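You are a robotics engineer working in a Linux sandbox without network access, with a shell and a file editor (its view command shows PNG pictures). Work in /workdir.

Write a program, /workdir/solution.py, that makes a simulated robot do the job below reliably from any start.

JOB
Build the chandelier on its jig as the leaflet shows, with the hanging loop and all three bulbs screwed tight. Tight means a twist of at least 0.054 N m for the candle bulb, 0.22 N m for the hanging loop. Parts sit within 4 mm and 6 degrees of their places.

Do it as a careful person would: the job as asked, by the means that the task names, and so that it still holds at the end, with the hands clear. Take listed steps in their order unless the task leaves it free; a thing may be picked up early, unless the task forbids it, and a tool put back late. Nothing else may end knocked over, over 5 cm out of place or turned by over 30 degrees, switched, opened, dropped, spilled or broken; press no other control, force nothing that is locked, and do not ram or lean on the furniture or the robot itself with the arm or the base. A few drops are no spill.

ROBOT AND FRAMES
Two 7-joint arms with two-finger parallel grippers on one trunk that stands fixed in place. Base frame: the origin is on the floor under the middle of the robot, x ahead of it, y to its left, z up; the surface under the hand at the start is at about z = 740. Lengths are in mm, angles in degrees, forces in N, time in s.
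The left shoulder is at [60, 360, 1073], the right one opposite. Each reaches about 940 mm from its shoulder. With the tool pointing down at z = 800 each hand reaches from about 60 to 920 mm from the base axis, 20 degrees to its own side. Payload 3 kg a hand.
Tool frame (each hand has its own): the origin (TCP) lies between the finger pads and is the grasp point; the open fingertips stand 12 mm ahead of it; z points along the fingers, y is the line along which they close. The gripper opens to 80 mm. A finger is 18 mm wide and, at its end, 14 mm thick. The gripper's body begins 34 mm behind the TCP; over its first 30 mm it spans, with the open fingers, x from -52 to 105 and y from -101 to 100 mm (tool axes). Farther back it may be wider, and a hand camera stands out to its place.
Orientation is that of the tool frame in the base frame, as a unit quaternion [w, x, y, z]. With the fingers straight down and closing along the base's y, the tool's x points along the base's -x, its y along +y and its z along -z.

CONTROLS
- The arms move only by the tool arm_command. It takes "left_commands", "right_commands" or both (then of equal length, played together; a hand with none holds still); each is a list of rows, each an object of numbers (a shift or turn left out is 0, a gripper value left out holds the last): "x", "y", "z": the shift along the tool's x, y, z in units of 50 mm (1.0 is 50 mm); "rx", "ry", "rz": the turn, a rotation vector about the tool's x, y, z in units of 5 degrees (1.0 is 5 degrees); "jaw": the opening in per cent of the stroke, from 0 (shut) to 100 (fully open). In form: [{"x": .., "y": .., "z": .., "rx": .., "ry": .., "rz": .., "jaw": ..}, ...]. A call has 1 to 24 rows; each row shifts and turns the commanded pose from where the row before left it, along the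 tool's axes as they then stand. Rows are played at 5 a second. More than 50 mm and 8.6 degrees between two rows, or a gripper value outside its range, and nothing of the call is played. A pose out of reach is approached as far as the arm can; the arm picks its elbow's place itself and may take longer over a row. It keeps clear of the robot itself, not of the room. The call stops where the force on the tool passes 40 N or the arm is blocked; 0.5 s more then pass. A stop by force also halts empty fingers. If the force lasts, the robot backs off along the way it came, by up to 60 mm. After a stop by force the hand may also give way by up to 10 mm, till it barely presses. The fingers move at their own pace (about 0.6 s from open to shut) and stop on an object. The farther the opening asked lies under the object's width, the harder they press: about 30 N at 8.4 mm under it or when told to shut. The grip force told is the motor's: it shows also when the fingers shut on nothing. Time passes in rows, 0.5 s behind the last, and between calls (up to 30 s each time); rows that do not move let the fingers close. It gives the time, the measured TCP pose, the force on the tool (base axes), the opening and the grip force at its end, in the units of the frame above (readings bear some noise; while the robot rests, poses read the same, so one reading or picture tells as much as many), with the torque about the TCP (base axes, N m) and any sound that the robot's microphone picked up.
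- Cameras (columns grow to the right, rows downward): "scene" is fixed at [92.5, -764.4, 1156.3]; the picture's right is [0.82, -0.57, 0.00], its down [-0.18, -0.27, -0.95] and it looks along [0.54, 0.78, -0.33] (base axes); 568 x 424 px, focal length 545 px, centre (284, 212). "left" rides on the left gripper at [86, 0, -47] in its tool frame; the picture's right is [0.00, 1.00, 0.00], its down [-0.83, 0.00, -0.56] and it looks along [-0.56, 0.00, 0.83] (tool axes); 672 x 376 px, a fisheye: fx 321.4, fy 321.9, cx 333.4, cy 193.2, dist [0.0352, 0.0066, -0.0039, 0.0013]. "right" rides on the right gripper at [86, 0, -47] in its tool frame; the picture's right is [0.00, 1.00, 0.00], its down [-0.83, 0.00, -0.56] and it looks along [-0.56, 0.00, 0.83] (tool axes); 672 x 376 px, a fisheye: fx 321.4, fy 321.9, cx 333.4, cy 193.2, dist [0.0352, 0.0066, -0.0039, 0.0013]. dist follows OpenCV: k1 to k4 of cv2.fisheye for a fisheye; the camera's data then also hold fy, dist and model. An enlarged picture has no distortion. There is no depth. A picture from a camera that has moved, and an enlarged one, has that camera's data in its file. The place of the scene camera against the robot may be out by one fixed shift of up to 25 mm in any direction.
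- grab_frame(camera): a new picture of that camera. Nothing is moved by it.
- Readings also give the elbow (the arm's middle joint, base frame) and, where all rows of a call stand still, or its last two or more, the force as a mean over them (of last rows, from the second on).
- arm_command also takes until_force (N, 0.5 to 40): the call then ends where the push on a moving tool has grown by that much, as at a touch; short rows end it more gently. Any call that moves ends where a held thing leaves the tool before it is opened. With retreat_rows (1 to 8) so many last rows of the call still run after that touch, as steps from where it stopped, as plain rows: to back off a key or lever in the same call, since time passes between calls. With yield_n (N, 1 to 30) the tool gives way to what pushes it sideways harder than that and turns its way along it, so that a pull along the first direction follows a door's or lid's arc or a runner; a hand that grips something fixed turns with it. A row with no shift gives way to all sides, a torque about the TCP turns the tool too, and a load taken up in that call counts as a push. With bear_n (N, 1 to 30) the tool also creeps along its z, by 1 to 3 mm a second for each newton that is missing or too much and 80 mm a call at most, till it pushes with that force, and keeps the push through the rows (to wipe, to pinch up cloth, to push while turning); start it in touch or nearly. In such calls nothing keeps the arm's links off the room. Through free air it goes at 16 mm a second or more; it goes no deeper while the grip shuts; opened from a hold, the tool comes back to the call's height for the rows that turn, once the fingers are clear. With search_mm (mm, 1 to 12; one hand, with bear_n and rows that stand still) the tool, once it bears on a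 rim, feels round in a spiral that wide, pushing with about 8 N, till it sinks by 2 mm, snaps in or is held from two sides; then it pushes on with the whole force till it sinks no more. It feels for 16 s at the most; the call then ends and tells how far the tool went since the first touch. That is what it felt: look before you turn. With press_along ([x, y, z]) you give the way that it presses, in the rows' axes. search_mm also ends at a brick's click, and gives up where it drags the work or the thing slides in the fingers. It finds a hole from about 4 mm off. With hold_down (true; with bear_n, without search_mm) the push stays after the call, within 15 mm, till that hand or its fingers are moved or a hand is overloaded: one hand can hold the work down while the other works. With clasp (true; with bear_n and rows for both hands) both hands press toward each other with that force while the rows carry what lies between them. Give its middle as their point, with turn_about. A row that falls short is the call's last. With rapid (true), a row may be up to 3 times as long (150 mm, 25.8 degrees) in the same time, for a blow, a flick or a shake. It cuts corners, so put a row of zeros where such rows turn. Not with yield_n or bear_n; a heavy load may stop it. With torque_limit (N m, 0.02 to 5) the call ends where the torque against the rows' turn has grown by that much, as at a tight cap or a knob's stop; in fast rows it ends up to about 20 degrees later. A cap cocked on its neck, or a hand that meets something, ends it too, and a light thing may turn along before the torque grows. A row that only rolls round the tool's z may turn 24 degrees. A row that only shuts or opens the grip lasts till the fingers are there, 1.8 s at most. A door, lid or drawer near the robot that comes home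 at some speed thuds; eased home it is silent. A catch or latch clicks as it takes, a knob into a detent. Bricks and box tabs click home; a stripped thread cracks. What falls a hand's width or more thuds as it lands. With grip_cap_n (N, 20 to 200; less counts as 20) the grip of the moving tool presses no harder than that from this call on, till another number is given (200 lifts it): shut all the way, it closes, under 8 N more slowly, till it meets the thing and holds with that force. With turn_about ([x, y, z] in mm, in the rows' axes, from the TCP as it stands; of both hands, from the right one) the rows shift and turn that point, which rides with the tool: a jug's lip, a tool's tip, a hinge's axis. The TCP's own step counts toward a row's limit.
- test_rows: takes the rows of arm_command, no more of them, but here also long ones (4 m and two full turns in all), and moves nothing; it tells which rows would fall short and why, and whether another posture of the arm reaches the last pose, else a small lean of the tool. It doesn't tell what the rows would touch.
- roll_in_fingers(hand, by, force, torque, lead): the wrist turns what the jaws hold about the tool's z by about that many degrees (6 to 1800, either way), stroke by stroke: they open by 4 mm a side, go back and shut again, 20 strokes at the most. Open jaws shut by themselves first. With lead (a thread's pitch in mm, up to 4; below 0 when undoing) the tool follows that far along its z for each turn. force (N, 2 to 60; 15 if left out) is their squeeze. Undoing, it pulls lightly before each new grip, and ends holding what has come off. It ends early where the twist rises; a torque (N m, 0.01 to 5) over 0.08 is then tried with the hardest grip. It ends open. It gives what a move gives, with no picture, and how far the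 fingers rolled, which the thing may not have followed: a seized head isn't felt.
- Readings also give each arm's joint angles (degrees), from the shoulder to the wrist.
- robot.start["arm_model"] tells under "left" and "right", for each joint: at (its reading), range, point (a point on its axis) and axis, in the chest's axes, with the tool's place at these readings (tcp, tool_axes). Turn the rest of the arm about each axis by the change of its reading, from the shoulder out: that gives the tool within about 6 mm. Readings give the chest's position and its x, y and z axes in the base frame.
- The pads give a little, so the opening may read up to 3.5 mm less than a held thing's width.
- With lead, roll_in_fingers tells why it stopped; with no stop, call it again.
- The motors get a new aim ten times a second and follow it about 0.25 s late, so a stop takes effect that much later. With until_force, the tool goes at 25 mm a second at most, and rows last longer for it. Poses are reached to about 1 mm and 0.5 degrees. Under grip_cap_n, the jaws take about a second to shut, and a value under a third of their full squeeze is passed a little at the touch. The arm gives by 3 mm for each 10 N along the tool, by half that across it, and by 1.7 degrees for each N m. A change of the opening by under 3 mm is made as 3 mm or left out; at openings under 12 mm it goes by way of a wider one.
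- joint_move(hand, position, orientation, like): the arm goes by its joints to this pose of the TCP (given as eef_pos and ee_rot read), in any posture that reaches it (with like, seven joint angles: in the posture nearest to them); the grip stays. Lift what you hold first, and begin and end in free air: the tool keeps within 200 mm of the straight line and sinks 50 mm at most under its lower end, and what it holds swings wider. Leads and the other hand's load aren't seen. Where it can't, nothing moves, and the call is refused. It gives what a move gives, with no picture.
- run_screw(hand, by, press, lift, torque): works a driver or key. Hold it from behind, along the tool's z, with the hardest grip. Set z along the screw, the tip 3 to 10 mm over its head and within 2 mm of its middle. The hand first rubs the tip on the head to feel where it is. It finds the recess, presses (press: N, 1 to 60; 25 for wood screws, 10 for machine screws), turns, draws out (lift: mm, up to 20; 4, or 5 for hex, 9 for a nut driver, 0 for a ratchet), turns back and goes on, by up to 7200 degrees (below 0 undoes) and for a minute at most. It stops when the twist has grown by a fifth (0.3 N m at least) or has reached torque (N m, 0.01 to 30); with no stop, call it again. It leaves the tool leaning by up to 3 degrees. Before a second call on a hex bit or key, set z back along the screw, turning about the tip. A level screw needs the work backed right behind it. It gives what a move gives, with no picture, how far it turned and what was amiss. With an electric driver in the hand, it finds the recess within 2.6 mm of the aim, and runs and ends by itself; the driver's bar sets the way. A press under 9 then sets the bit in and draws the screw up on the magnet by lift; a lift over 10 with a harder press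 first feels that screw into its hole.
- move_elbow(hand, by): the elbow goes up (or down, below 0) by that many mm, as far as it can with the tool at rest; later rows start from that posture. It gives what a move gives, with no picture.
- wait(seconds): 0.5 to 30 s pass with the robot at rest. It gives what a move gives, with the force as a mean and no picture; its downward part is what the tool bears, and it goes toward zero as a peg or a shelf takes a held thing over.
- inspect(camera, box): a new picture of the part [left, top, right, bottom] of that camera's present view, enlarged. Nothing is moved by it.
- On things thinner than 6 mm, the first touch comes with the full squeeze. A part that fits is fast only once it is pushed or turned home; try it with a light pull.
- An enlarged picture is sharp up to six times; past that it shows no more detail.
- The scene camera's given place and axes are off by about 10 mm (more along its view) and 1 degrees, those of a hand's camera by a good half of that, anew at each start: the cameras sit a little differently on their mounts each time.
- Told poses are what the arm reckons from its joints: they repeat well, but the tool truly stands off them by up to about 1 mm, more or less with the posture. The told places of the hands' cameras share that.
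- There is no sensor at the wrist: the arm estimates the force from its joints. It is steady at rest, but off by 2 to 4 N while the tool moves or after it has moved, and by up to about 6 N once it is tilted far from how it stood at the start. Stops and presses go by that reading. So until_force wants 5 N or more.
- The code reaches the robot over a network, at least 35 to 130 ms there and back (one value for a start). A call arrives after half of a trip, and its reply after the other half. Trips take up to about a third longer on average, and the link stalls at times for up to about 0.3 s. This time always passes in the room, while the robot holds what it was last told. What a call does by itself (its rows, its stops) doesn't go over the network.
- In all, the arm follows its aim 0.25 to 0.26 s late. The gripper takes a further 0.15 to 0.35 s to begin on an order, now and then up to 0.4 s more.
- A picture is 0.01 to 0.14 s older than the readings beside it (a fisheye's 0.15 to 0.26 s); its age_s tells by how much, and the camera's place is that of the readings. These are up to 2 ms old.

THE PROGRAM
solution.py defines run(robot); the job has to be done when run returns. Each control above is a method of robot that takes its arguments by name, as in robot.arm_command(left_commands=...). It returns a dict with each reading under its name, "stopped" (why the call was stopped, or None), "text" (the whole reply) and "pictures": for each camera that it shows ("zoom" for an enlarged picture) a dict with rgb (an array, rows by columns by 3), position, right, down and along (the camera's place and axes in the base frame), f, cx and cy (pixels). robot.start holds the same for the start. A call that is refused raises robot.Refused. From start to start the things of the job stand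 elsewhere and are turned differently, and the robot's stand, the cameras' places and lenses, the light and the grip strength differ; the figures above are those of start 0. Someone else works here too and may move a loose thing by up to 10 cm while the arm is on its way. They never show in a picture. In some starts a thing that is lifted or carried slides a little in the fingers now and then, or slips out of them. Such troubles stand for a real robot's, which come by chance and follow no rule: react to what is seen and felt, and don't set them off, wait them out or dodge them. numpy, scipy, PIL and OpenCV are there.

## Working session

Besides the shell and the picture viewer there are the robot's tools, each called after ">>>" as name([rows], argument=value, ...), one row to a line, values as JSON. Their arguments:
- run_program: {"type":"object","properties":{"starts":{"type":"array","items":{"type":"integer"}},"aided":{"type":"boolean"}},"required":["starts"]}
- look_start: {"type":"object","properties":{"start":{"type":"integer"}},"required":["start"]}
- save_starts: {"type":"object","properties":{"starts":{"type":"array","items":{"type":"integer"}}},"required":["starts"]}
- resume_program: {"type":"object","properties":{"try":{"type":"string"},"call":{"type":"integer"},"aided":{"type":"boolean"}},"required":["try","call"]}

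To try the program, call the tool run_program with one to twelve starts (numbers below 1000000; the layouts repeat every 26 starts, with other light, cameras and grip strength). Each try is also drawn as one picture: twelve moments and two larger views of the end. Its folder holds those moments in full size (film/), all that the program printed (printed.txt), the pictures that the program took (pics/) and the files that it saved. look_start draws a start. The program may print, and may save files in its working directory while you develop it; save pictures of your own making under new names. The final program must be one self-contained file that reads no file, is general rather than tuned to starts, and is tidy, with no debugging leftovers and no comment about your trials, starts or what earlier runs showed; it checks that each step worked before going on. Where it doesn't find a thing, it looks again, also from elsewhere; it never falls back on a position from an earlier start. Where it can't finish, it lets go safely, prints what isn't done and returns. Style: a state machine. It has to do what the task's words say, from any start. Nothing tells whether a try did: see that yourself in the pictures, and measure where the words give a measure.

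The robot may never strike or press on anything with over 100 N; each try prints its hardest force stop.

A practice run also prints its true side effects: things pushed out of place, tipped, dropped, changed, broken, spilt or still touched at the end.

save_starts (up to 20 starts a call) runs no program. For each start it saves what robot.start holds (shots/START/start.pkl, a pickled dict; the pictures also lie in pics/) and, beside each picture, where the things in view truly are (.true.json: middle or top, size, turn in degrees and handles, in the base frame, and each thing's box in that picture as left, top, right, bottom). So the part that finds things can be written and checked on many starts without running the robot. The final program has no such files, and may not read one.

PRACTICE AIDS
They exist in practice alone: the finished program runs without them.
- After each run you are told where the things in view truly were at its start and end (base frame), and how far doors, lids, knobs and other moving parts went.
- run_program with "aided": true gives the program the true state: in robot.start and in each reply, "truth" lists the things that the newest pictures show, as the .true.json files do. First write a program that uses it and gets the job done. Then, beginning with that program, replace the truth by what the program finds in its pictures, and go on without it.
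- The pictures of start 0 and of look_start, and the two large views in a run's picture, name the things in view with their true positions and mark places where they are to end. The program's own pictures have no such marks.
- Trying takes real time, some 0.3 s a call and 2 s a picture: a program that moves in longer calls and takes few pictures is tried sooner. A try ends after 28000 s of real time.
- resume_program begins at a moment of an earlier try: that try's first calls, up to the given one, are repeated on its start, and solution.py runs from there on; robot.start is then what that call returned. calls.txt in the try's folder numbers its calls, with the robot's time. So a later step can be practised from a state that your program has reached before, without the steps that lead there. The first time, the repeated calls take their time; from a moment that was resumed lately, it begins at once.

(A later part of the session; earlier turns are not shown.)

```bash
cd /workdir && sed -n 1450,1900p solution.py
```

```text
}
STANDING_HEIGHTS = {"hub": -HUB_FOOT, "arm": 8.0}
SPIN_STEPS = {"arm": 7, "loop": 15}


def is_upright(pose):
    return pose.axis[2] > 0.9


def stands_level(pose):
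    return pose.axis[2] > 0.9995


def nearest_rest(kind, rotation):
    """The way of resting that a part which is put down like this comes to."""
    axis = rotation[:, 2]
    rests = [rot_z(bearing(axis) - bearing(rest[:, 2])) @ rest
             for rest in LOOKS[kind].laid + LOOKS[kind].fallen if rest[2, 2] < 0.9]
    if axis[2] > 0.9 or not rests:
        return rot_z(bearing(rotation[:, 0]))
    if kind not in TURNED_PARTS:
        return aligning(axis, rests[0][:, 2]) @ rotation
    return max(rests, key=lambda rest: (rest * rotation).sum())


def resting(kind, rotation):
    """The thing's pose when it rests on z = 0 in this way, with its probe over the origin."""
    probe = rotation @ LOOKS[kind].probe
    if rotation[2, 2] > 0.9:
        height = STANDING_HEIGHTS.get(kind, 0.0)
    else:
        height = -(SHAPES[kind].surface(2.5) @ rotation.T)[:, 2].min()
    return Pose((-probe[0], -probe[1], height), rotation)


def set_on_table(kind, pose):
    """The pose that a part comes to when it is lowered on to the table like this."""
    place = vec(*pose(LOOKS[kind].probe)[:2], TABLE)
    return resting(kind, nearest_rest(kind, pose.R)).shifted(place)


def likely_places(kind, rest, places, views):
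    """The places where most of the views show the thing's material."""
    if LOOKS[kind].material is None:
        return places[places[:, 0] > places[:, 0].mean()]
    probes = places + rest(LOOKS[kind].probe)
    votes = np.zeros(len(places))
    for view in views:
        uv = view.project(probes)
        shown = view.shows(uv) & (np.linalg.norm(probes - view.pose.p, axis=1) < 620)
        votes += shown * (view.shows_material(LOOKS[kind].material, uv) - 0.45)
    return places[votes > 0.6]


def spun(kind, pose):
    """The pose turned about its axis by more and more, if the part is not round."""
    steps = sorted(range(-6, 7), key=abs)[1:] if kind in SPIN_STEPS else []
    return [pose * Pose(R=rot_z(step * SPIN_STEPS[kind])) for step in steps]


def propped_up(shape, pose):
    """The pose of a lying part with either end raised, as when it rests on something."""
    level, length = unit(np.cross(UP, pose.axis)), 2 * shape.middle[2]
    return [pose.turned(turn(tilt * level), pose(UP * end))
            for tilt, end in ((-12, 0), (12, length))]


def refit(shop, thing, views, slack):
    """Fits a thing that rests somewhere to the views, from a guess up to `slack` mm off."""
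    kind, pose = thing.kind, thing.pose
    match = Match(thing, nearest_views(views, pose(thing.shape.middle), 6), shop.around(thing))
    if stands_level(pose):
        yaw = 0 if LOOKS[kind].laid is UPRIGHT else 4
        return match.attempt([pose], [4, 4, 0.7, 0, 0, yaw], slack)
    propped = [4, 4, 1.5, 5, 5, 8]
    match.attempt([set_on_table(kind, pose)], [4, 4, 0.7, 1, 1, 8], slack)
    match.attempt([pose], propped, slack, 0.06)
    if match.score > 0.25:
        guesses = spun(kind, match.pose) or propped_up(thing.shape, match.pose)
        match.attempt(guesses, propped, slack, 0.06, 0.62 if kind in TWO_WAY_PARTS else 0.58)
    return match


def core(kind, pose):
    """The point of a thing's axis that is level with its probe."""
    return pose(UP * LOOKS[kind].probe[2])


def is_new(shop, kind, pose):
    """Whether a part in this pose would be none of the things that are known."""
    return all(np.linalg.norm(core(kind, pose) - core(thing.kind, thing.pose)) > 20
               for thing in shop.standing() if thing.kind not in FIXTURES)


def find(shop, kind, count, views, places, fallen=False):
    """Up to `count` things of a kind at these places of the table; the clearest come first."""
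    look, found = LOOKS[kind], []
    places = places[shop.is_bare(places)]
    for rotations in (look.laid, look.fallen if fallen else []):
        rests = [resting(kind, rotation) for rotation in rotations]
        likely = likely_places(kind, rests[0], places, views) if rests else []
        if len(likely):
            scores = scan(SHAPES[kind], rests, likely, views, look.step)
            for _ in range(count + 2):
                rest, place = np.unravel_index(scores.argmax(), scores.shape)
                if scores[rest, place] > 0.12:
                    guess = Thing(kind, rests[rest].shifted(likely[place]))
                    found.append(refit(shop, guess, views, look.step))
                    scores[:, np.linalg.norm(likely - likely[place], axis=1) < 25] = 0
    things = []
    for fit in sorted(found, key=lambda fit: -fit.score):
        apart = all(flat_distance(core(kind, fit.pose), core(kind, thing.pose)) > 30
                    for thing in things)
        if fit.score > look.sure and apart and is_new(shop, kind, fit.pose):
            things.append(Thing(kind, fit.pose))
            if kind == "hub":
                things[-1].pose = facing_pockets(fit.pose, nearest_views(views, fit.pose.p, 4))
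    return things[:count]


def add_rack(shop):
    """The rack stands under the three arms."""
    arms = [arm.pose for arm in shop.of_kind("arm")]
    if len(arms) == 3 and not shop.of_kind("rack"):
        middle = np.mean([pose.p for pose in arms], 0)
        facing = bearing(sum(pose.R[:, 0] for pose in arms))
        shop.things.append(Thing("rack", Pose((*middle[:2], TABLE), rot_z(facing))))


def table_places(shop, step):
    x, y, _ = shop.jig.pose.p
    return grid((x - 280, x + 400), (y - 660, y + 620), step)


def overview(shop, arm, shift=0.0, azimuth=180.0):
    """Pictures of this arm's half of the table."""
    frames = []
    for ahead, aside in ((150, 0), (150, 220), (150, 440), (-130, 440), (-130, 220)):
        point = shop.jig.pose.p + vec(ahead + shift, arm.side * (aside - abs(shift)), 0)
        if visit(shop, arm, point, 330, azimuth, 22):
            frames.append(arm.frame())
    return frames


def look_round(shop, place):
    """Pictures of a place of the table from several sides, by the nearer arm if it can."""
    frames = []
    for arm in sorted(shop.arms, key=lambda arm: flat_distance(arm.shoulder, place)):
        for azimuth in (180, 110, 250, 50, 310):
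            if len(frames) < 4 and visit(shop, arm, place, 230, azimuth, 15):
                frames.append(arm.frame())
    return frames


def check_neighbours(shop, views, place):
    """Measures the loose parts near a place anew, and forgets those that are no longer there."""
    for part in shop.loose():
        if flat_distance(part.pose.p, place) < 150:
            fit = refit(shop, part, views, 4)
            if fit.score > LOOKS[part.kind].sure:
                part.seen_at(fit.pose)
            elif fit.score:
                shop.things.remove(part)


def find_on_seat(shop, seat, views):
    """A part that has dropped on to its seat, or part of the way, if the views show one."""
    likeness = Thing(seat.kind, seat.goal)
    near = nearest_views(views, likeness.pose(likeness.shape.middle), 4)
    guesses = [seat.goal.shifted(UP * rise) for rise in np.arange(-seat.thread, seat.depth + 3, 4)]
    match = Match(likeness, near, shop.around(likeness)).attempt(guesses, [1, 1, 3, 2, 2, 2], 0)
    return Thing(seat.kind, match.pose) if match.score > 0.5 else None


def take_stock(shop, views, fallen, near=None):
    """Adds what the views show of the things not yet known; returns the kinds still missing."""
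    for kind, look in LOOKS.items():
        missing = look.count - len(shop.of_kind(kind))
        if missing and (near is None or kind not in FIXTURES):
            places = table_places(shop, look.step)
            if near is not None:
                places = places[np.linalg.norm(places - near, axis=1) < 220]
            shop.things += find(shop, kind, missing, views, places, fallen)
            add_rack(shop)
            shop.arms[0].settle()
    return [kind for kind, look in LOOKS.items() if len(shop.of_kind(kind)) < look.count]


# ---------------------------------------------------------------------------------------------
# Finding a part that has fallen: it may lie anyhow, on the table or on other things
# ---------------------------------------------------------------------------------------------

TWO_WAY_PARTS = ("column", "collar", "sleeve", "shade")
SPINS = {"arm": range(0, 360, 15), "loop": range(0, 180, 30)}


def underside(points):
    """The lowest of the points over each small patch of the table."""
    points = points[np.argsort(points[:, 2])]
    return points[np.unique(np.round(points[:, :2] / 6) @ (1, 1000), return_index=True)[1]]


def ways_to_lie(kind, relief, places):
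    """Yields poses about a part's centre, each with the places at which the part may rest so.

    It may rest where no further tilt would let its centre sink.
    """
    points, centre = SHAPES[kind].surface(7), SHAPES[kind].surface(2.5).mean(0)
    ground = np.maximum(relief.widen(2.5) - 1.5, TABLE)
    cells, seen = relief.cells(places), set()
    spins, pitches = SPINS.get(kind, [0]), np.arange(0, 181, 7.5)

    def heights(pose):
        under = underside(pose(points))
        offsets = relief.cells(places[0] + under) - cells[0]
        below = ground.take(offsets[:, None] + cells, mode="clip")
        return (below - under[:, 2:].astype(np.float32)).max(0)

    for yaw in range(0, 360, 10):
        poses = [Pose(R=rot_z(yaw) @ rot_y(pitch) @ rot_z(spin)) * Pose(-centre)
                 for spin, pitch in product(spins, pitches)]
        levels = np.reshape([heights(pose) for pose in poses], (len(spins), len(pitches), -1))
        lowest = ndimage.minimum_filter(levels, (3, 3, 1), mode=("wrap", "nearest", "nearest"))
        for pose, level, least in zip(poses, np.concatenate(levels), np.concatenate(lowest)):
            key = tuple(np.round(pose.R if kind in SPINS else pose.axis, 2).ravel())
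            if key not in seen and (level == least).any():
                seen.add(key)
                yield pose, np.c_[places[:, :2], level][level == least]


def find_fallen(shop, kind, views, origin, reach):
    """The part, if the views show it within reach of the place over which it was lost."""
    look, guesses = LOOKS[kind], []
    places = table_places(shop, 4)
    places = places[np.linalg.norm(places - origin, axis=1) < reach]
    clouds = [thing.surface(2.5) for thing in shop.standing()]
    for ceiling in (45, UNSEEN_HEIGHT):
        relief = Relief(TABLE, [cloud[cloud[:, 2] < TABLE + ceiling] for cloud in clouds])
        for pose, spots in ways_to_lie(kind, relief, places):
            if not SHAPES[kind].clear:
                spots = likely_places(kind, pose, spots, views)
            if len(spots):
                scores = scan(SHAPES[kind], [pose], spots, views, 4)[0]
                guesses.append((scores.max(), pose.shifted(spots[scores.argmax()])))
        fits = [refit(shop, Thing(kind, pose), views, 4) for pose in islice(varied(guesses), 30)]
        fits = [fit for fit in fits if fit.score > look.sure and is_new(shop, kind, fit.pose)]
        if fits:
            return Thing(kind, top_first(kind, max(fits, key=score_of).pose, origin))
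    return None


def varied(guesses):
    """Yields the poses of scored guesses, best first, but only a few for any one place."""
    counts = Counter()
    for _, pose in sorted(guesses, key=lambda guess: -guess[0]):
        patch = tuple(pose.p // 30)
        counts[patch] += 1
        if counts[patch] < 4:
            yield pose


def top_first(kind, pose, origin):
    """A part that looks alike from both ends has toppled with its top away from where it fell."""
    middle = pose(SHAPES[kind].middle)
    if kind in TWO_WAY_PARTS and pose.axis @ (unit((middle - origin) * (1, 1, 0)) + 2 * UP) < 0:
        return pose.turned(turn(180 * pose.R[:, 0]), middle)
    return pose


def take_fallen(shop, views, missing, origin, reach):
    """Adds the missing parts that lie in odd ways; returns the kinds of parts still missing."""
    left = []
    for kind in missing:
        if kind not in FIXTURES:
            found = find_fallen(shop, kind, views, origin, reach)
            shop.things += [found] if found else []
            left += [kind] if len(shop.of_kind(kind)) < LOOKS[kind].count else []
    return left


# ---------------------------------------------------------------------------------------------
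# Planning: which hand takes which part, how, and where to
# ---------------------------------------------------------------------------------------------

# Where a part is held: the height on its axis and its width there; before the fingers shut, how
# far off the hand's middle it lies and how near the nearer finger is. A standing part is held by
# its top. A lying one is held near its foot to be passed on. To be put aside it may also be held
# askew, by so many degrees.
Hold = namedtuple("Hold", "height width aside gap", defaults=(0, 9))
TOP_HOLDS = {"hub": Hold(195, 10), "arm": Hold(101, 17), "cover": Hold(33.5, 24),
             "column": Hold(71, 22), "collar": Hold(14, 36), "loop": Hold(33, 34),
             "cup": Hold(15, 60), "sleeve": Hold(42, 25), "bulb": Hold(42, 32),
             "shade": Hold(96, 54)}
FOOT_HOLDS = {"arm": Hold(68, 17), "column": Hold(30, 22), "loop": Hold(7, 26),
              "sleeve": Hold(12, 25), "bulb": Hold(6, 11), "shade": Hold(55, 54)}
ASKEW = (0, 25, -25)
ASIDE_HOLDS = {
    "arm": {Hold(68, 17): (0,), Hold(30, 8): (0,)},
    "column": {Hold(height, 22): ASKEW for height in (15, 37, 60)},
    "collar": {Hold(12, 36): (0,), Hold(12, 24): (90,)},
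    "sleeve": {Hold(12, 25): ASKEW, Hold(39, 25): ASKEW, Hold(25, 51): (90,)},
    "shade": {Hold(height, 54): (0,) for height in (30, 55, 80)},
    "bulb": {Hold(42, 32): (0,), Hold(41, 35): (20, -20, 40, -40), Hold(32, 64): (90,)},
    "loop": {Hold(7, 26): (0,), Hold(2, 26): (0, 12, -12), Hold(33, 34): (0, 15, -15, 30, -30),
             Hold(24, 51): (60, -60, 75, -75, 90)},
}
AZIMUTHS = range(360, 0, -10)
TILTS, SIDE_TILTS = (0, 10, -10, 20, -20, 30, -30, 45), (0, 15, -15, 30, -25, 40)
DEEPEST_CONTACT = 9.5
SLIDING_PARTS = ("cup", "sleeve")
SIGHTING_OFFSETS = {"hub": 0, "arm": 0, "cover": 60, "cup": 35}

# A grasp: tool poses for one hold with their costs, the grips in which it leads to the seat, and
# whether those are the other hand's.
Grasp = namedtuple("Grasp", "hold tools costs grips passed_on", defaults=((), False))
Choice = namedtuple("Choice", "cost tool drop", defaults=(np.inf, None, 0.0))
# A plan: `arm` takes `part` at `tool`, and `placer` brings it in `grip` to a seat or to a spot.
Plan = namedtuple("Plan", "cost part arm hold tool placer grip spot",
                  defaults=(np.inf, *[None] * 7))


def opening_for(hold):
    return min(hold.width + 2 * (hold.gap + hold.aside), STROKE)


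def tilt_cost(tilt):
    return 0.07 * abs(tilt) + 0.002 * tilt ** 2


def cost_of(option):
    return option.cost


def best_of(costs, tools, drops=None):
    best = int(np.argmin(costs))
    return Choice(costs[best], tools[best], 0.0 if drops is None else drops[best])


def lowest_fingertip(rotation, width):
    corners = np.array(list(product((-9.5, 9.5), (-width / 2 - 14, width / 2 + 14), [12])))
    return (corners @ rotation[2]).min()


@lru_cache(maxsize=None)
def top_grip(kind, azimuth, tilt):
    """The pose, in the tool's frame, of a part that is held by its top."""
    rotation = tool_rotation(azimuth, tilt)
    height = max(TOP_HOLDS[kind].height, 2.5 - lowest_fingertip(rotation, 0))
    return Pose(UP * height, rotation).inverse()


def settled(kind, hold, grip):
    """The grip once the fingers have shut: they centre the part, and set a tube square to them."""
    centre, closing = grip(UP * hold.height), vec(0, 1, 0)
    if kind in TWO_WAY_PARTS and abs(grip.axis @ closing) < 0.6:
        grip = grip.turned(aligning(grip.axis, across(grip.axis, closing)), centre)
    return grip.shifted(-closing * centre[1])


def rising_way(tool):
    """The most upward direction that stays midway between the fingers."""
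    return across(UP, tool.R[:, 1])


def hovering(seat, tool):
    """The tool pose above its pose at the seat, off to one side for the camera to see the host."""
    aside = SIGHTING_OFFSETS.get(seat.kind, 14) * heading(bearing(tool.R[:, 0]))
    return tool.shifted(UP * (seat.depth + 22) - aside)


def top_grasps(part):
    kind = part.kind
    groups = [(AZIMUTHS, 0)] if kind != "loop" else [((0, 180), 0)]
    if kind == "arm":
        groups = [([side + skew], abs(skew) / 8)
                  for side, skew in product((90, 270), (0, 30, -30, 60, -60))]
    elif kind == "hub":
        groups = [([azimuth], 0) for azimuth in range(0, 360, 30)]
    for tilt, (azimuths, cost) in product(TILTS, groups):
        tools = [part.pose * top_grip(kind, azimuth, tilt).inverse() for azimuth in azimuths]
        yield Grasp(TOP_HOLDS[kind], tools, np.full(len(tools), cost + tilt_cost(tilt)),
                    [top_grip(kind, azimuths[0], tilt)])


def side_grasp(part, hold, skews, flips, tilts):
    """Tool poses round a lying part, each as deep as the table allows or a little higher."""
    centre, tools, costs = part.pose(UP * hold.height), [], []
    leans, asides = (0,) if hold.aside else (0, 12, -12, 24, -24), {hold.aside, -hold.aside}
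    for skew, flip, tilt, lean, aside in product(skews, flips, tilts, leans, asides):
        azimuth = bearing(-part.pose.axis) + skew + flip
        tool = Pose(centre, turn(lean * heading(azimuth)) @ tool_rotation(azimuth, tilt))
        way = rising_way(tool)
        least = (TABLE + 1.5 - centre[2] - lowest_fingertip(tool.R, opening_for(hold))) / way[2]
        for rise in np.arange(max(least, 0), DEEPEST_CONTACT, 3):
            tools.append(tool.shifted(way * rise + aside * tool.R[:, 1]))
            costs.append(tilt_cost(tilt) + 2 * tilt_cost(lean) + min(abs(skew) / 6, 6)
                         + 0.1 * rise ** 2 + 0.6 * hold.aside + 2 * (9 - hold.gap))
    return Grasp(hold, tools, np.array(costs))


def side_grasps(part):
    kind = part.kind
    if kind in FOOT_HOLDS:
        under = 90 * round(bearing(-part.pose.R[2]) / 90) if kind == "arm" else 0
        grasp = side_grasp(part, FOOT_HOLDS[kind], [0], [0], (0, -12, -24))
        grips = [top_grip(kind, under, tilt) for tilt in (0, 10)]
        yield grasp._replace(grips=grips, passed_on=True)
    else:
        grasp = side_grasp(part, Hold(12, 36), [0], [0], [40])
        yield grasp._replace(grips=[tool.inverse() * part.pose for tool in grasp.tools[:1]])
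    for hold, skews in ASIDE_HOLDS[kind].items():
        widest = hold._replace(aside=max(0, (STROKE - 18 - hold.width) / 2))
        for variant in dict.fromkeys((hold, widest, hold._replace(gap=4))):
            yield side_grasp(part, variant, skews, (0, 180), SIDE_TILTS)


@lru_cache(maxsize=40)
def grasps(kind, pose):
    lying = kind in ASIDE_HOLDS and not is_upright(pose)
    found = (side_grasps if lying else top_grasps)(Thing(kind, pose))
    return [grasp for grasp in found if grasp.tools]


def free_turns(costs):
    """For each step of a clockwise round, how many steps on from it are roomy as well."""
    ahead = np.array([np.roll(costs < 8, -step) for step in range(len(costs))])
    return np.maximum(np.cumprod(ahead, 0).sum(0) - 1, 0)


class Scene:
    """The table as it is or as it will be, for costing the hand's poses."""

    def __init__(self, shop, things, seat=None):
        self.shop, self.seat = shop, seat
        self.relief = Relief(TABLE, [thing.surface(2.5) for thing in things])
        self.seatings = {}
        if seat:
            under = [thing for thing in things if flat_distance(thing.pose.p, seat.goal.p) < 6]
            self.under = Relief(0, [thing.surface(2) for thing in under])
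            self.around = Relief(TABLE, [each.surface(2.5) for each in things if each not in under])

    def holding(self, arm, hold, tools, costs=0.0):
        """The best of these tool poses for taking a part up or putting it down."""
        costs = costs + self.relief.crowding(arm, tools, hand_surface(opening_for(hold)))
        for rise in (70, TALLEST_PART + 25):
            costs += 0.15 * arm.strain([tool.shifted(UP * rise) for tool in tools])
        return best_of(costs, tools)

    def setting(self, arm, hold, grip, spot, slack=0):
        """The best tool pose for having a part just over the spot, turned by `slack` at most.
```

```bash
cd /workdir && sed -n 1900,2370p solution.py
```

```text
        A lying part may touch down with one end first, so that the hand can stay more upright.
        """
        hold, yaws = hold._replace(aside=0), np.arange(-slack, slack + 1, 10)
        level, costs, best = spot * grip.inverse(), abs(yaws) / 20, Choice()
        swings = np.arange(0, angle_between(level.axis, -UP) + 1, 15)
        if is_upright(spot):
            yaws, costs, swings = [0] if hold == TOP_HOLDS["arm"] else AZIMUTHS, 0.0, [0]
        for swing in swings:
            tool = level.turned(turn(swing * unit(np.cross(UP, level.axis))), level.p)
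            sunk = TABLE - tool.p[2] - lowest_fingertip(tool.R, opening_for(hold))
            tool = tool.shifted(UP * np.clip(sunk + 3, 3, 12))
            tools = [tool.turned(rot_z(yaw), spot(UP * hold.height)) for yaw in yaws]
            extra = max(sunk, 0) + (10 + swing if swing else 0)
            best = min(best, self.holding(arm, hold, tools, costs + extra), key=cost_of)
            if best.cost < max(TIGHT, swing + 25):
                break
        return best

    def seating(self, arm, grip):
        """The best tool pose for the part in its seat, and how far short of it to let go."""
        if (arm, grip) not in self.seatings:
            best = self.lowering(arm, grip, 0)
            if best.cost > TIGHT and self.seat.kind in SLIDING_PARTS:
                best = min(best, self.lowering(arm, grip, 25), key=cost_of)
            self.seatings[arm, grip] = best
        return self.seatings[arm, grip]

    def lowering(self, arm, grip, least_drop):
        seat, surface = self.seat, hand_surface(opening_for(TOP_HOLDS[self.seat.kind]))
        tools = [seat.goal * Pose(R=rot_z(azimuth)) * grip.inverse()
                 for azimuth in ([0] if seat.kind in KEYED_PARTS else AZIMUTHS)]
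        drops = np.maximum(self.under.lifts(arm, tools, surface, 3), least_drop)
        lowest = [tool.shifted(UP * drop) for tool, drop in zip(tools, drops)]
        costs = self.around.crowding(arm, lowest, surface) + 0.5 * least_drop
        if seat.thread:
            costs = costs + 60 / (1 + free_turns(costs))
        costs += 0.2 * drops + 0.1 * arm.strain([tool.shifted(UP * (seat.depth + 45))
                                                 for tool in tools])
        costs += 0.1 * arm.strain([hovering(seat, tool).shifted(UP * 20) for tool in tools])
        if seat.kind in KEYED_PARTS:
            over_stem = UP * (TABLE + STEM_TOP - seat.goal.p[2])
            costs += np.minimum(arm.strain([tool.shifted(over_stem) for tool in tools]), 8)
        costs[drops > np.clip(seat.depth - 25, 0, 30)] = np.inf
        return best_of(costs, tools, drops)

    def pick(self, part, arms=None, height=None):
        """The best plan for just taking the part up, anywhere or at this height on its axis."""
        best = Plan()
        for grasp, arm in product(grasps(part.kind, part.pose), arms or self.shop.arms):
            if grasp.costs.min() + 1 < best.cost and height in (None, grasp.hold.height):
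                pick = self.holding(arm, *grasp[:3])
                if pick.cost < best.cost:
                    best = Plan(pick.cost, part, arm, grasp.hold, pick.tool, arm)
        return best

    def delivery(self, part):
        """The best plan for bringing the part straight to the seat."""
        best = Plan()
        for grasp, arm in product(grasps(part.kind, part.pose), self.shop.arms):
            placer = self.shop.other(arm) if grasp.passed_on else arm
            for grip in grasp.grips if grasp.costs.min() + 2 < best.cost else ():
                onward = self.seating(placer, grip).cost
                if grasp.costs.min() + onward < best.cost:
                    pick = self.holding(arm, *grasp[:3])
                    if pick.cost + onward < best.cost:
                        cost = pick.cost + onward
                        best = Plan(cost, part, arm, grasp.hold, pick.tool, placer, grip)
        return best


class Planner:
    """Chooses the next move: a part to its seat, or a part out of the way or within reach."""
    MOST_MOVES = 4

    def __init__(self, shop):
        self.shop = shop
        self.verdicts = {}
        self.moves = Counter()

    def next_plan(self, seat):
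        loose = self.shop.loose()
        parts = [part for part in loose if part.kind == seat.kind]
        awkward = [part for part in loose if part not in parts and self.in_the_way(part)]
        stuck = [part for part in parts if flat_distance(part.pose.p, seat.goal.p) < 20]
        parts = stuck or parts
        plan = next((plan for plan in self.options(seat, parts, awkward) if plan.part), None)
        if plan is None:
            raise CannotFinish(f"no hand can bring a {seat.kind} to its place")
        self.moves[plan.part] += plan.spot is not None
        return plan

    def options(self, seat, parts, awkward):
        """Plans in the order of preference: roomy ones before those that pass close by things."""
        limits = (TIGHT, 3 * TIGHT)
        for limit, part in product(limits, awkward):
            yield self.removal(part, limit)
        direct = min((self.scene([part], seat).delivery(part) for part in parts), key=cost_of)
        for limit in limits:
            if direct.cost < limit:
                yield direct
            for part in parts:
                yield self.unblocking(part, Scene.delivery, limit, seat)
            for part in parts:
                yield self.removal(part, limit)

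    def scene(self, without, seat=None):
        return Scene(self.shop, self.shop.standing(*without), seat)

    def seats_for(self, part):
        return [seat for seat in self.shop.seats
                if seat.kind == part.kind and seat.part in (None, part)]

    def built_before(self, seat):
        """The fixtures, and the chandelier as it stands when this seat's turn comes."""
        earlier = self.shop.seats[:self.shop.seats.index(seat)]
        fixtures = [thing for thing in self.shop.things if thing.kind in FIXTURES]
        return fixtures + [each.thing for each in earlier]

    def in_the_way(self, part):
        """Whether the growing chandelier would touch the part, or shut the hands out from it."""
        if self.verdicts.get(part, [None])[0] is not part.pose:
            whole = Relief(TABLE, [seat.thing.surface(2.5) for seat in self.shop.seats])
            later = Scene(self.shop, self.built_before(self.seats_for(part)[-1]))
            covered = whole.over(part.surface(6), 9).max() > TABLE
            self.verdicts[part] = part.pose, covered or later.pick(part).cost >= TIGHT
        return self.verdicts[part][1]

    def removal(self, part, limit):
        """A plan that puts the part aside or else, first, a neighbour that hinders this."""
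        plan = self.putting_aside(part, limit)
        return plan if plan.part else self.unblocking(part, Scene.pick, limit)

    def unblocking(self, part, attempt, limit, seat=None):
        """A plan that puts aside a neighbour which hinders the attempt."""
        places = [part.pose.p, seat.goal.p] if seat else [part.pose.p]

        def works_without(things):
            return attempt(self.scene([part, *things], seat), part).cost < limit

        def distance(thing):
            return min(flat_distance(thing.pose.p, place) for place in places)

        def harmlessness(thing):
            return thing.kind == "hub", distance(thing) - thing.surface(8)[:, 2].max()

        near = [each for each in self.shop.movable() if each is not part and distance(each) < 230]
        near.sort(key=harmlessness)
        if works_without([]):
            return Plan()
        while works_without(near):
            needed = list(near)
            for thing in near[::-1]:
                if works_without([other for other in needed if other is not thing]):
                    needed.remove(thing)
            for thing in needed:
                if (plan := self.putting_aside(thing, limit, places)).part:
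                    return plan
                near.remove(thing)
        return Plan()

    def spots(self, part, pose, avoid=()):
        """Free spots of the table for a part that is turned like this, with costs; best first."""
        shop, pose = self.shop, set_on_table(part.kind, pose)
        places = grid(*shop.area, 25)
        taken = shop.standing(part) + [seat.thing for seat in shop.seats]
        room = cKDTree(np.concatenate([thing.surface(8)[:, :2] for thing in taken]))
        size = np.ptp(pose(part.shape.surface(8))[:, :2], axis=0).max() / 2
        gaps = room.query(places[:, :2])[0] - size
        for place in avoid:
            gaps = np.minimum(gaps, np.linalg.norm((places - place)[:, :2], axis=1) - size - 130)
        shifts = (places - pose(part.shape.middle)) * (1, 1, 0)
        costs = 0.12 * np.maximum(110 - gaps, 0) + np.linalg.norm(shifts, axis=1) / 200
        return [(costs[i], pose.shifted(shifts[i])) for i in np.argsort(costs) if gaps[i] > 12]

    def putting_aside(self, part, limit, avoid=()):
        """The best plan that leaves the part where it can later be fetched, or moved on, from."""
        if self.moves[part] >= self.MOST_MOVES or (part.kind == "arm" and is_upright(part.pose)):
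            return Plan()
        now, seats = self.scene([part]), self.seats_for(part)
        seat = seats[0] if seats[0] is self.shop.next_seat() else seats[-1]
        heights = {grasp.hold.height for grasp in grasps(part.kind, part.pose)}
        picks = [now.pick(part, [arm], height)
                 for arm, height in product(self.shop.arms, heights if limit > TIGHT else [None])]
        picks = sorted((plan for plan in picks if plan.cost < limit), key=cost_of)[:3]
        waiting = [each.kind for each in self.shop.seats[self.shop.seats.index(seat):]]
        others = [each for each in self.shop.loose() if each.kind in waiting and each is not part]
        later = Scene(self.shop, self.built_before(seat) + others, seat)
        best = Plan()
        for cost, spot in self.spots(part, part.pose, avoid) if picks else ():
            if cost + 12 > best.cost:
                break
            for yaw, plan in product([0] if is_upright(part.pose) else range(0, 360, 30), picks):
                turned = spot.turned(rot_z(yaw), spot(part.shape.middle))
                grip = settled(part.kind, plan.hold, plan.tool.inverse() * part.pose)
                there = plan.cost + now.setting(plan.arm, plan.hold, grip, turned).cost
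                if there < limit and cost + there + 2 < best.cost:
                    moved = Thing(part.kind, turned)
                    onward = later.delivery(moved).cost
                    if onward >= limit > TIGHT:
                        onward = 2 * TIGHT + later.pick(moved).cost
                    if onward < limit and cost + there + onward < best.cost:
                        best = plan._replace(cost=cost + there + onward, spot=turned)
        return best


# ---------------------------------------------------------------------------------------------
# Handling parts
# ---------------------------------------------------------------------------------------------

SEEN = 0.35
HOVER = 32.0
SWINGS = (0, 15, -15, 30, -30)
HOST_EXTENTS = {"hub": 110, "arm": 70, "shade": 150}


class PartLost(StepFailed):
    """A part is not where it was thought to be."""

    def __init__(self, part):
        super().__init__(f"the {part.kind} is not where it should be")
        self.part = part


def sight_loose(shop, arm, part):
    match = refit(shop, part, [arm.zoom(part.surface(8), 14)], 8)
    if match.score < SEEN:
        raise PartLost(part)
    part.seen_at(match.pose)


def strays(pose, tool, crosswise):
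    """Poses that a held part may have come to: slid down, swung round or gone askew."""
    turns = [*product(SWINGS, SWINGS if crosswise else [0])][1:]
    turns += [(side * swing, 0) for swing, side in product(range(45, 106, 15), (1, -1))]
    slid = [pose.shifted(-slide * rising_way(tool)) for slide in (12, 22)]
    return slid + [pose.turned(turn(tool.R @ (0, swing, skew)), tool.p) for swing, skew in turns]


def check_grip(shop, arm):
    """Measures how the part sits in the fingers; a poor match calls for a wider look."""
    part = arm.load
    if not arm.holds():
        arm.settle()
    if not arm.holds():
        raise StepFailed(f"the {part.kind} has slipped out")
    part.pose = arm.pose * arm.grip
    tool, crosswise = arm.pose, angle_between(part.pose.axis, arm.pose.axis) < 125
    twist = 3 if crosswise or part.kind in TURNED_PARTS else 0
    slid, views = [4, 1.5 if crosswise else 0.7, 6, 2, 8, 2 * twist], []
    for wide in (False, True):
        views.insert(0, arm.frame() if wide else arm.zoom(part.surface(8), 12))
        match = Match(part, views, shop.around(part), tool)
        match.attempt([part.pose], [1.5, 0.7, 1, 1, 2, twist], 3)
        match.attempt([part.pose], slid, 9, 0.05)
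        if wide:
            match.attempt(strays(part.pose, tool, crosswise), slid, 9, 0.1, 0.62)
        if crosswise:
            match.attempt(spun(part.kind, match.pose), slid, 5, 0.08, 0.5)
        if match.score > 0.5:
            break
    if match.score > 0.25:
        part.seen_at(match.pose)
        arm.grip = tool.inverse() * part.pose


def home_in(arm, tool, way, distances):
    """Nears the tool pose in steps that each take out the error of the last."""
    for distance in distances:
        error = tool.shifted(way * distance) * arm.pose.inverse()
        if arm.feel(error * arm.aim, shift=12, until_force=12):
            raise StepFailed("the hand met something")


def close_on(arm, part, hold, tool, way):
    """Goes the last way to the tool pose, feeling for anything in between, and grips the part."""
    if arm.feel(arm.aim.shifted(tool.p - arm.pose.p), shift=5, until_force=8):
        if (arm.pose.p - tool.p) @ way > 2:
            raise StepFailed(f"the fingers met something on the way to the {part.kind}")
        arm.feel(arm.aim.shifted(way))
    if not arm.shut_on(hold.width):
        arm.jaw(opening_for(hold))
        raise PartLost(part)
    arm.take(part)
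    arm.grip = settled(part.kind, hold, arm.grip)


def fetch(shop, plan):
    arm, part, hold = plan.arm, plan.part, plan.hold
    shop.set_opening(arm, opening_for(hold))
    above = part.surface(8)[:, 2].max() + HOVER - plan.tool.p[2]
    shop.travel(arm, plan.tool.shifted(UP * above))
    before = part.pose
    sight_loose(shop, arm, part)
    centre = before(UP * hold.height)
    swing = turn_of(part.pose.R @ before.R.T)[2]
    shift = (part.pose(UP * hold.height) - centre) * (1, 1, 0)
    tool = plan.tool.turned(rot_z(swing), centre).shifted(shift)
    if not np.isfinite(Scene(shop, shop.standing(part)).holding(arm, hold, [tool]).cost):
        raise StepFailed(f"there is no room for the hand at the {part.kind}")
    way = rising_way(tool)
    home_in(arm, tool, way, [above - 4, above - 10])
    close_on(arm, part, hold, tool, way)
    shop.unseat(part)
    arm.move(arm.aim.shifted(UP * 35), shift=12)
    check_grip(shop, arm)


def let_go(shop, arm, part, width):
    """Opens the fingers and lifts them above the part and whatever it sits on."""
    arm.jaw(width)
    arm.load = arm.grip = None
    top = max(thing.surface(8)[:, 2].max() for thing in shop.standing()
              if flat_distance(thing.pose.p, part.pose.p) < 6)
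    clear = arm.aim.shifted(rising_way(arm.aim) * 20)
    clear = Pose((*clear.p[:2], max(top + HOVER, clear.p[2])), clear.R)
    arm.move(arm.aim.shifted(rising_way(arm.aim) * 20), clear, clear, shift=15)


def put_down(shop, arm, hold, spots, slack):
    """Sets the held part down at the first of the spots where the hand has room."""
    part, scene, best = arm.load, Scene(shop, shop.standing()), Choice()
    for spot in spots:
        best = min(best, scene.setting(arm, hold, arm.grip, spot, slack), key=cost_of)
        if best.cost < TIGHT:
            break
    if best.tool is None:
        raise StepFailed(f"there is no room to put the {part.kind} down")
    arm.trying = best.tool
    hanging = TABLE - best.tool(arm.surface())[:, 2].min()
    shop.travel(arm, best.tool.shifted(UP * (28 + max(hanging, -3))))
    check_grip(shop, arm)
    rest = Thing(part.kind, set_on_table(part.kind, part.pose))
    landing = arm.aim.shifted(UP * (rest.surface(2.5)[:, 2].min() - part.surface(2.5)[:, 2].min()))
    arm.feel(landing.shifted(UP * 1.5), shift=4, until_force=12)
    arm.feel(landing.shifted(-UP * 2.5), shift=2, until_force=5)
    part.pose = set_on_table(part.kind, arm.pose * arm.grip)
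    let_go(shop, arm, part, opening_for(hold._replace(aside=0)))
    arm.trying = None
    sight_loose(shop, arm, part)


def set_down_here(shop):
    """Lowers the held part until it rests on whatever is under it, and lets go."""
    arm = shop.holder()
    part, gap = arm.load, arm.pose(arm.surface())[:, 2].min() - TABLE
    arm.feel(arm.aim.shifted(-UP * gap), shift=5, until_force=6)
    part.pose = arm.pose * arm.grip
    let_go(shop, arm, part, arm.width + 18)


def meeting_pose(shop, giver, taking):
    """Where the giver offers the part: both hands lean toward each other, low over the table."""
    taker, relief = shop.other(giver), Scene(shop, shop.standing()).relief
    if cKDTree(GRIPPER.surface(11)).query(taking(GRIPPER.surface(11)))[0].min() < 6:
        raise StepFailed("the hands would touch each other")
    apart, outward = unit(taking.axis - UP), heading(90 * giver.side)
    down = unit(np.cross(apart, (0, 1, 0)))
    in_tool = np.array([down, apart, np.cross(down, apart)])
    rotation = np.c_[-UP, outward, np.cross(-UP, outward)] @ in_tool
    offsets = product((-200, -150, -80), range(-225, 226, 75), (110, 150, 190, 240, 300))
    places = [shop.jig.pose.p + offset for offset in offsets]
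    offers = [Pose(place, rot_y(pitch) @ rotation) for place, pitch in product(places, (0, -15))]
    costs = np.array([(offer.p[2] - TABLE) / 25 for offer in offers])
    for arm, hand in ((giver, Pose()), (taker, taking)):
        retreat = [[offer * hand * Pose(-UP * back) for offer in offers]
                   for back in range(0, 101, 20)]
        costs += 2 * np.max([relief.crowding(arm, tools, arm.surface()) for tools in retreat], 0)
    if not np.isfinite(costs.min()):
        raise StepFailed("there is no room for the hands to meet")
    return offers[int(np.argmin(costs))]


def sight_offered(giver, taker):
    """Measures the part in one hand with the other's camera; it may have swung in the fingers."""
    part, tool, spread = giver.load, giver.pose, [2, 2, 2, 2, 4, 2]
    for margin, widest in ((22, 36), (70, 108)):
        view = taker.zoom(part.surface(8), margin)
        match = Match(part, [view], [(fingers(giver.width), tool)], tool)
        swings = sorted(range(-widest, widest + 1, 12), key=abs)
        match.attempt([part.pose.turned(turn(swing * tool.R[:, 1]), tool.p) for swing in swings],
                      spread, 5, enough=0.6)
        if match.attempt(spun(part.kind, match.pose), spread, 5, 0.08, 0.5).score > 0.45:
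            break
    if match.score < SEEN:
        raise StepFailed(f"the {taker.name} camera does not see the {part.kind}")
    part.seen_at(match.pose)
    giver.grip = tool.inverse() * part.pose


def hand_over(shop, giver, grip):
    """The other hand takes the held part by its top, in this grip."""
    taker, part = shop.other(giver), giver.load
    hold = TOP_HOLDS[part.kind]

    def taking():
        roll = 0 if part.kind in TURNED_PARTS else bearing(giver.grip.R[1]) - 90
        return giver.grip * Pose(R=rot_z(roll)) * grip.inverse()

    shop.park(taker)
    taker.jaw(opening_for(hold))
    shop.travel(giver, meeting_pose(shop, giver, taking()))
    check_grip(shop, giver)
    tool, back = giver.pose * taking(), part.pose.axis
    shop.fly(taker, tool.shifted(back * 100))
    taker.move(tool.shifted(back * 60), tool.shifted(back * 60), shift=20)
    sight_offered(giver, taker)
    if angle_between(back, part.pose.axis) > 10:
        raise StepFailed(f"the {part.kind} has swung round in the fingers")
    tool = giver.pose * taking()
    home_in(taker, tool, back, [48, 40])
    try:
        close_on(taker, part, hold, tool, back)
    except StepFailed as failure:
        taker.move(tool.shifted(back * 60), shift=15)
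        raise StepFailed(f"the {taker.name} hand did not get the {part.kind}") from failure
    giver.jaw(giver.width + 16)
    giver.load = giver.grip = None
    giver.move(giver.aim * Pose(-UP * 40), giver.aim * Pose(-UP * 100), shift=20)
    check_grip(shop, taker)


def holding_at(arm, goal):
    """The tool pose, nearest to the present one, that has the held part at the goal."""
    if arm.load.kind not in KEYED_PARTS:
        now = arm.pose * arm.grip
        goal = Pose(goal.p, aligning(now.axis, goal.axis) @ now.R)
    return goal * arm.grip.inverse()


def sight_host(shop, arm, seat, tool):
    """Hovers over the seat, and measures what the held part goes on."""
    host, hover = seat.base, hovering(seat, tool)
    lift = Scene(shop, shop.standing()).relief.lifts(arm, [hover], arm.surface(), 9)[0]
    shop.travel(arm, hover.shifted(UP * max(lift, 0)))
    check_grip(shop, arm)
    points = host.surface(5)
    mouth = seat.goal((-ARM_SPAN, 0, 35) if seat.kind == "arm" else UP * seat.depth)
    points = points[np.linalg.norm(points - mouth, axis=1) < HOST_EXTENTS.get(seat.kind, 45)]
    spread = [2, 2, 0.4, 0.4, 0.4, seat.kind in KEYED_PARTS]
    fit = fit_shape(host.shape, [arm.zoom(points, 11)], host.pose, spread, Pose(points.mean(0)),
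                    shop.around(host), 5)
    if fit.score > SEEN:
        host.pose = fit.pose
    arm.move(Pose((*holding_at(arm, seat.goal).p[:2], arm.aim.p[2]), arm.aim.R), shift=20)


def ease_in(arm, seat, tool):
    """Starts the hub into its close nest: a corner dips in and goes home, the rest follows."""
    corners = [seat.goal.R @ heading(30 + 60 * i) for i in range(6)]
    corner = max(corners, key=lambda corner: corner @ tool.R[:, 1] * (-1) ** len(arm.failures))

    def tipped(ahead, height, tilt):
        pose = tool.turned(turn(tilt * np.cross(UP, corner)), seat.goal(UP * HUB_FOOT))
        return pose.shifted(ahead * corner + UP * (seat.depth + height))

    arm.move(tipped(-2.5, 12, 7), shift=10, swing=2)
    home_in(arm, tipped(-2.5, 2.6, 7), UP, [7, 4, 0])
    error = arm.aim * tipped(-2.5, 2.6, 7).inverse()
    way = (2.5, 2.6, 7), (2.5, 0, 5), (2, -2.5, 2.5), (1.5, -4, 0), (0, -6, 0)
    arm.feel(*(error * tipped(*step) for step in way), shift=1.5, swing=0.5, until_force=10)


def insert(shop, arm, seat):
    """Slides the held part on to its seat, as far as the hand can follow it."""
    choice = Scene(shop, shop.standing(), seat).seating(arm, arm.grip)
    if not np.isfinite(choice.cost):
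        raise StepFailed(f"the {arm.name} hand cannot bring the {seat.kind} to its seat")
    arm.trying = choice.tool
    sight_host(shop, arm, seat, choice.tool)
    tool, way = holding_at(arm, seat.goal), seat.goal.axis
```

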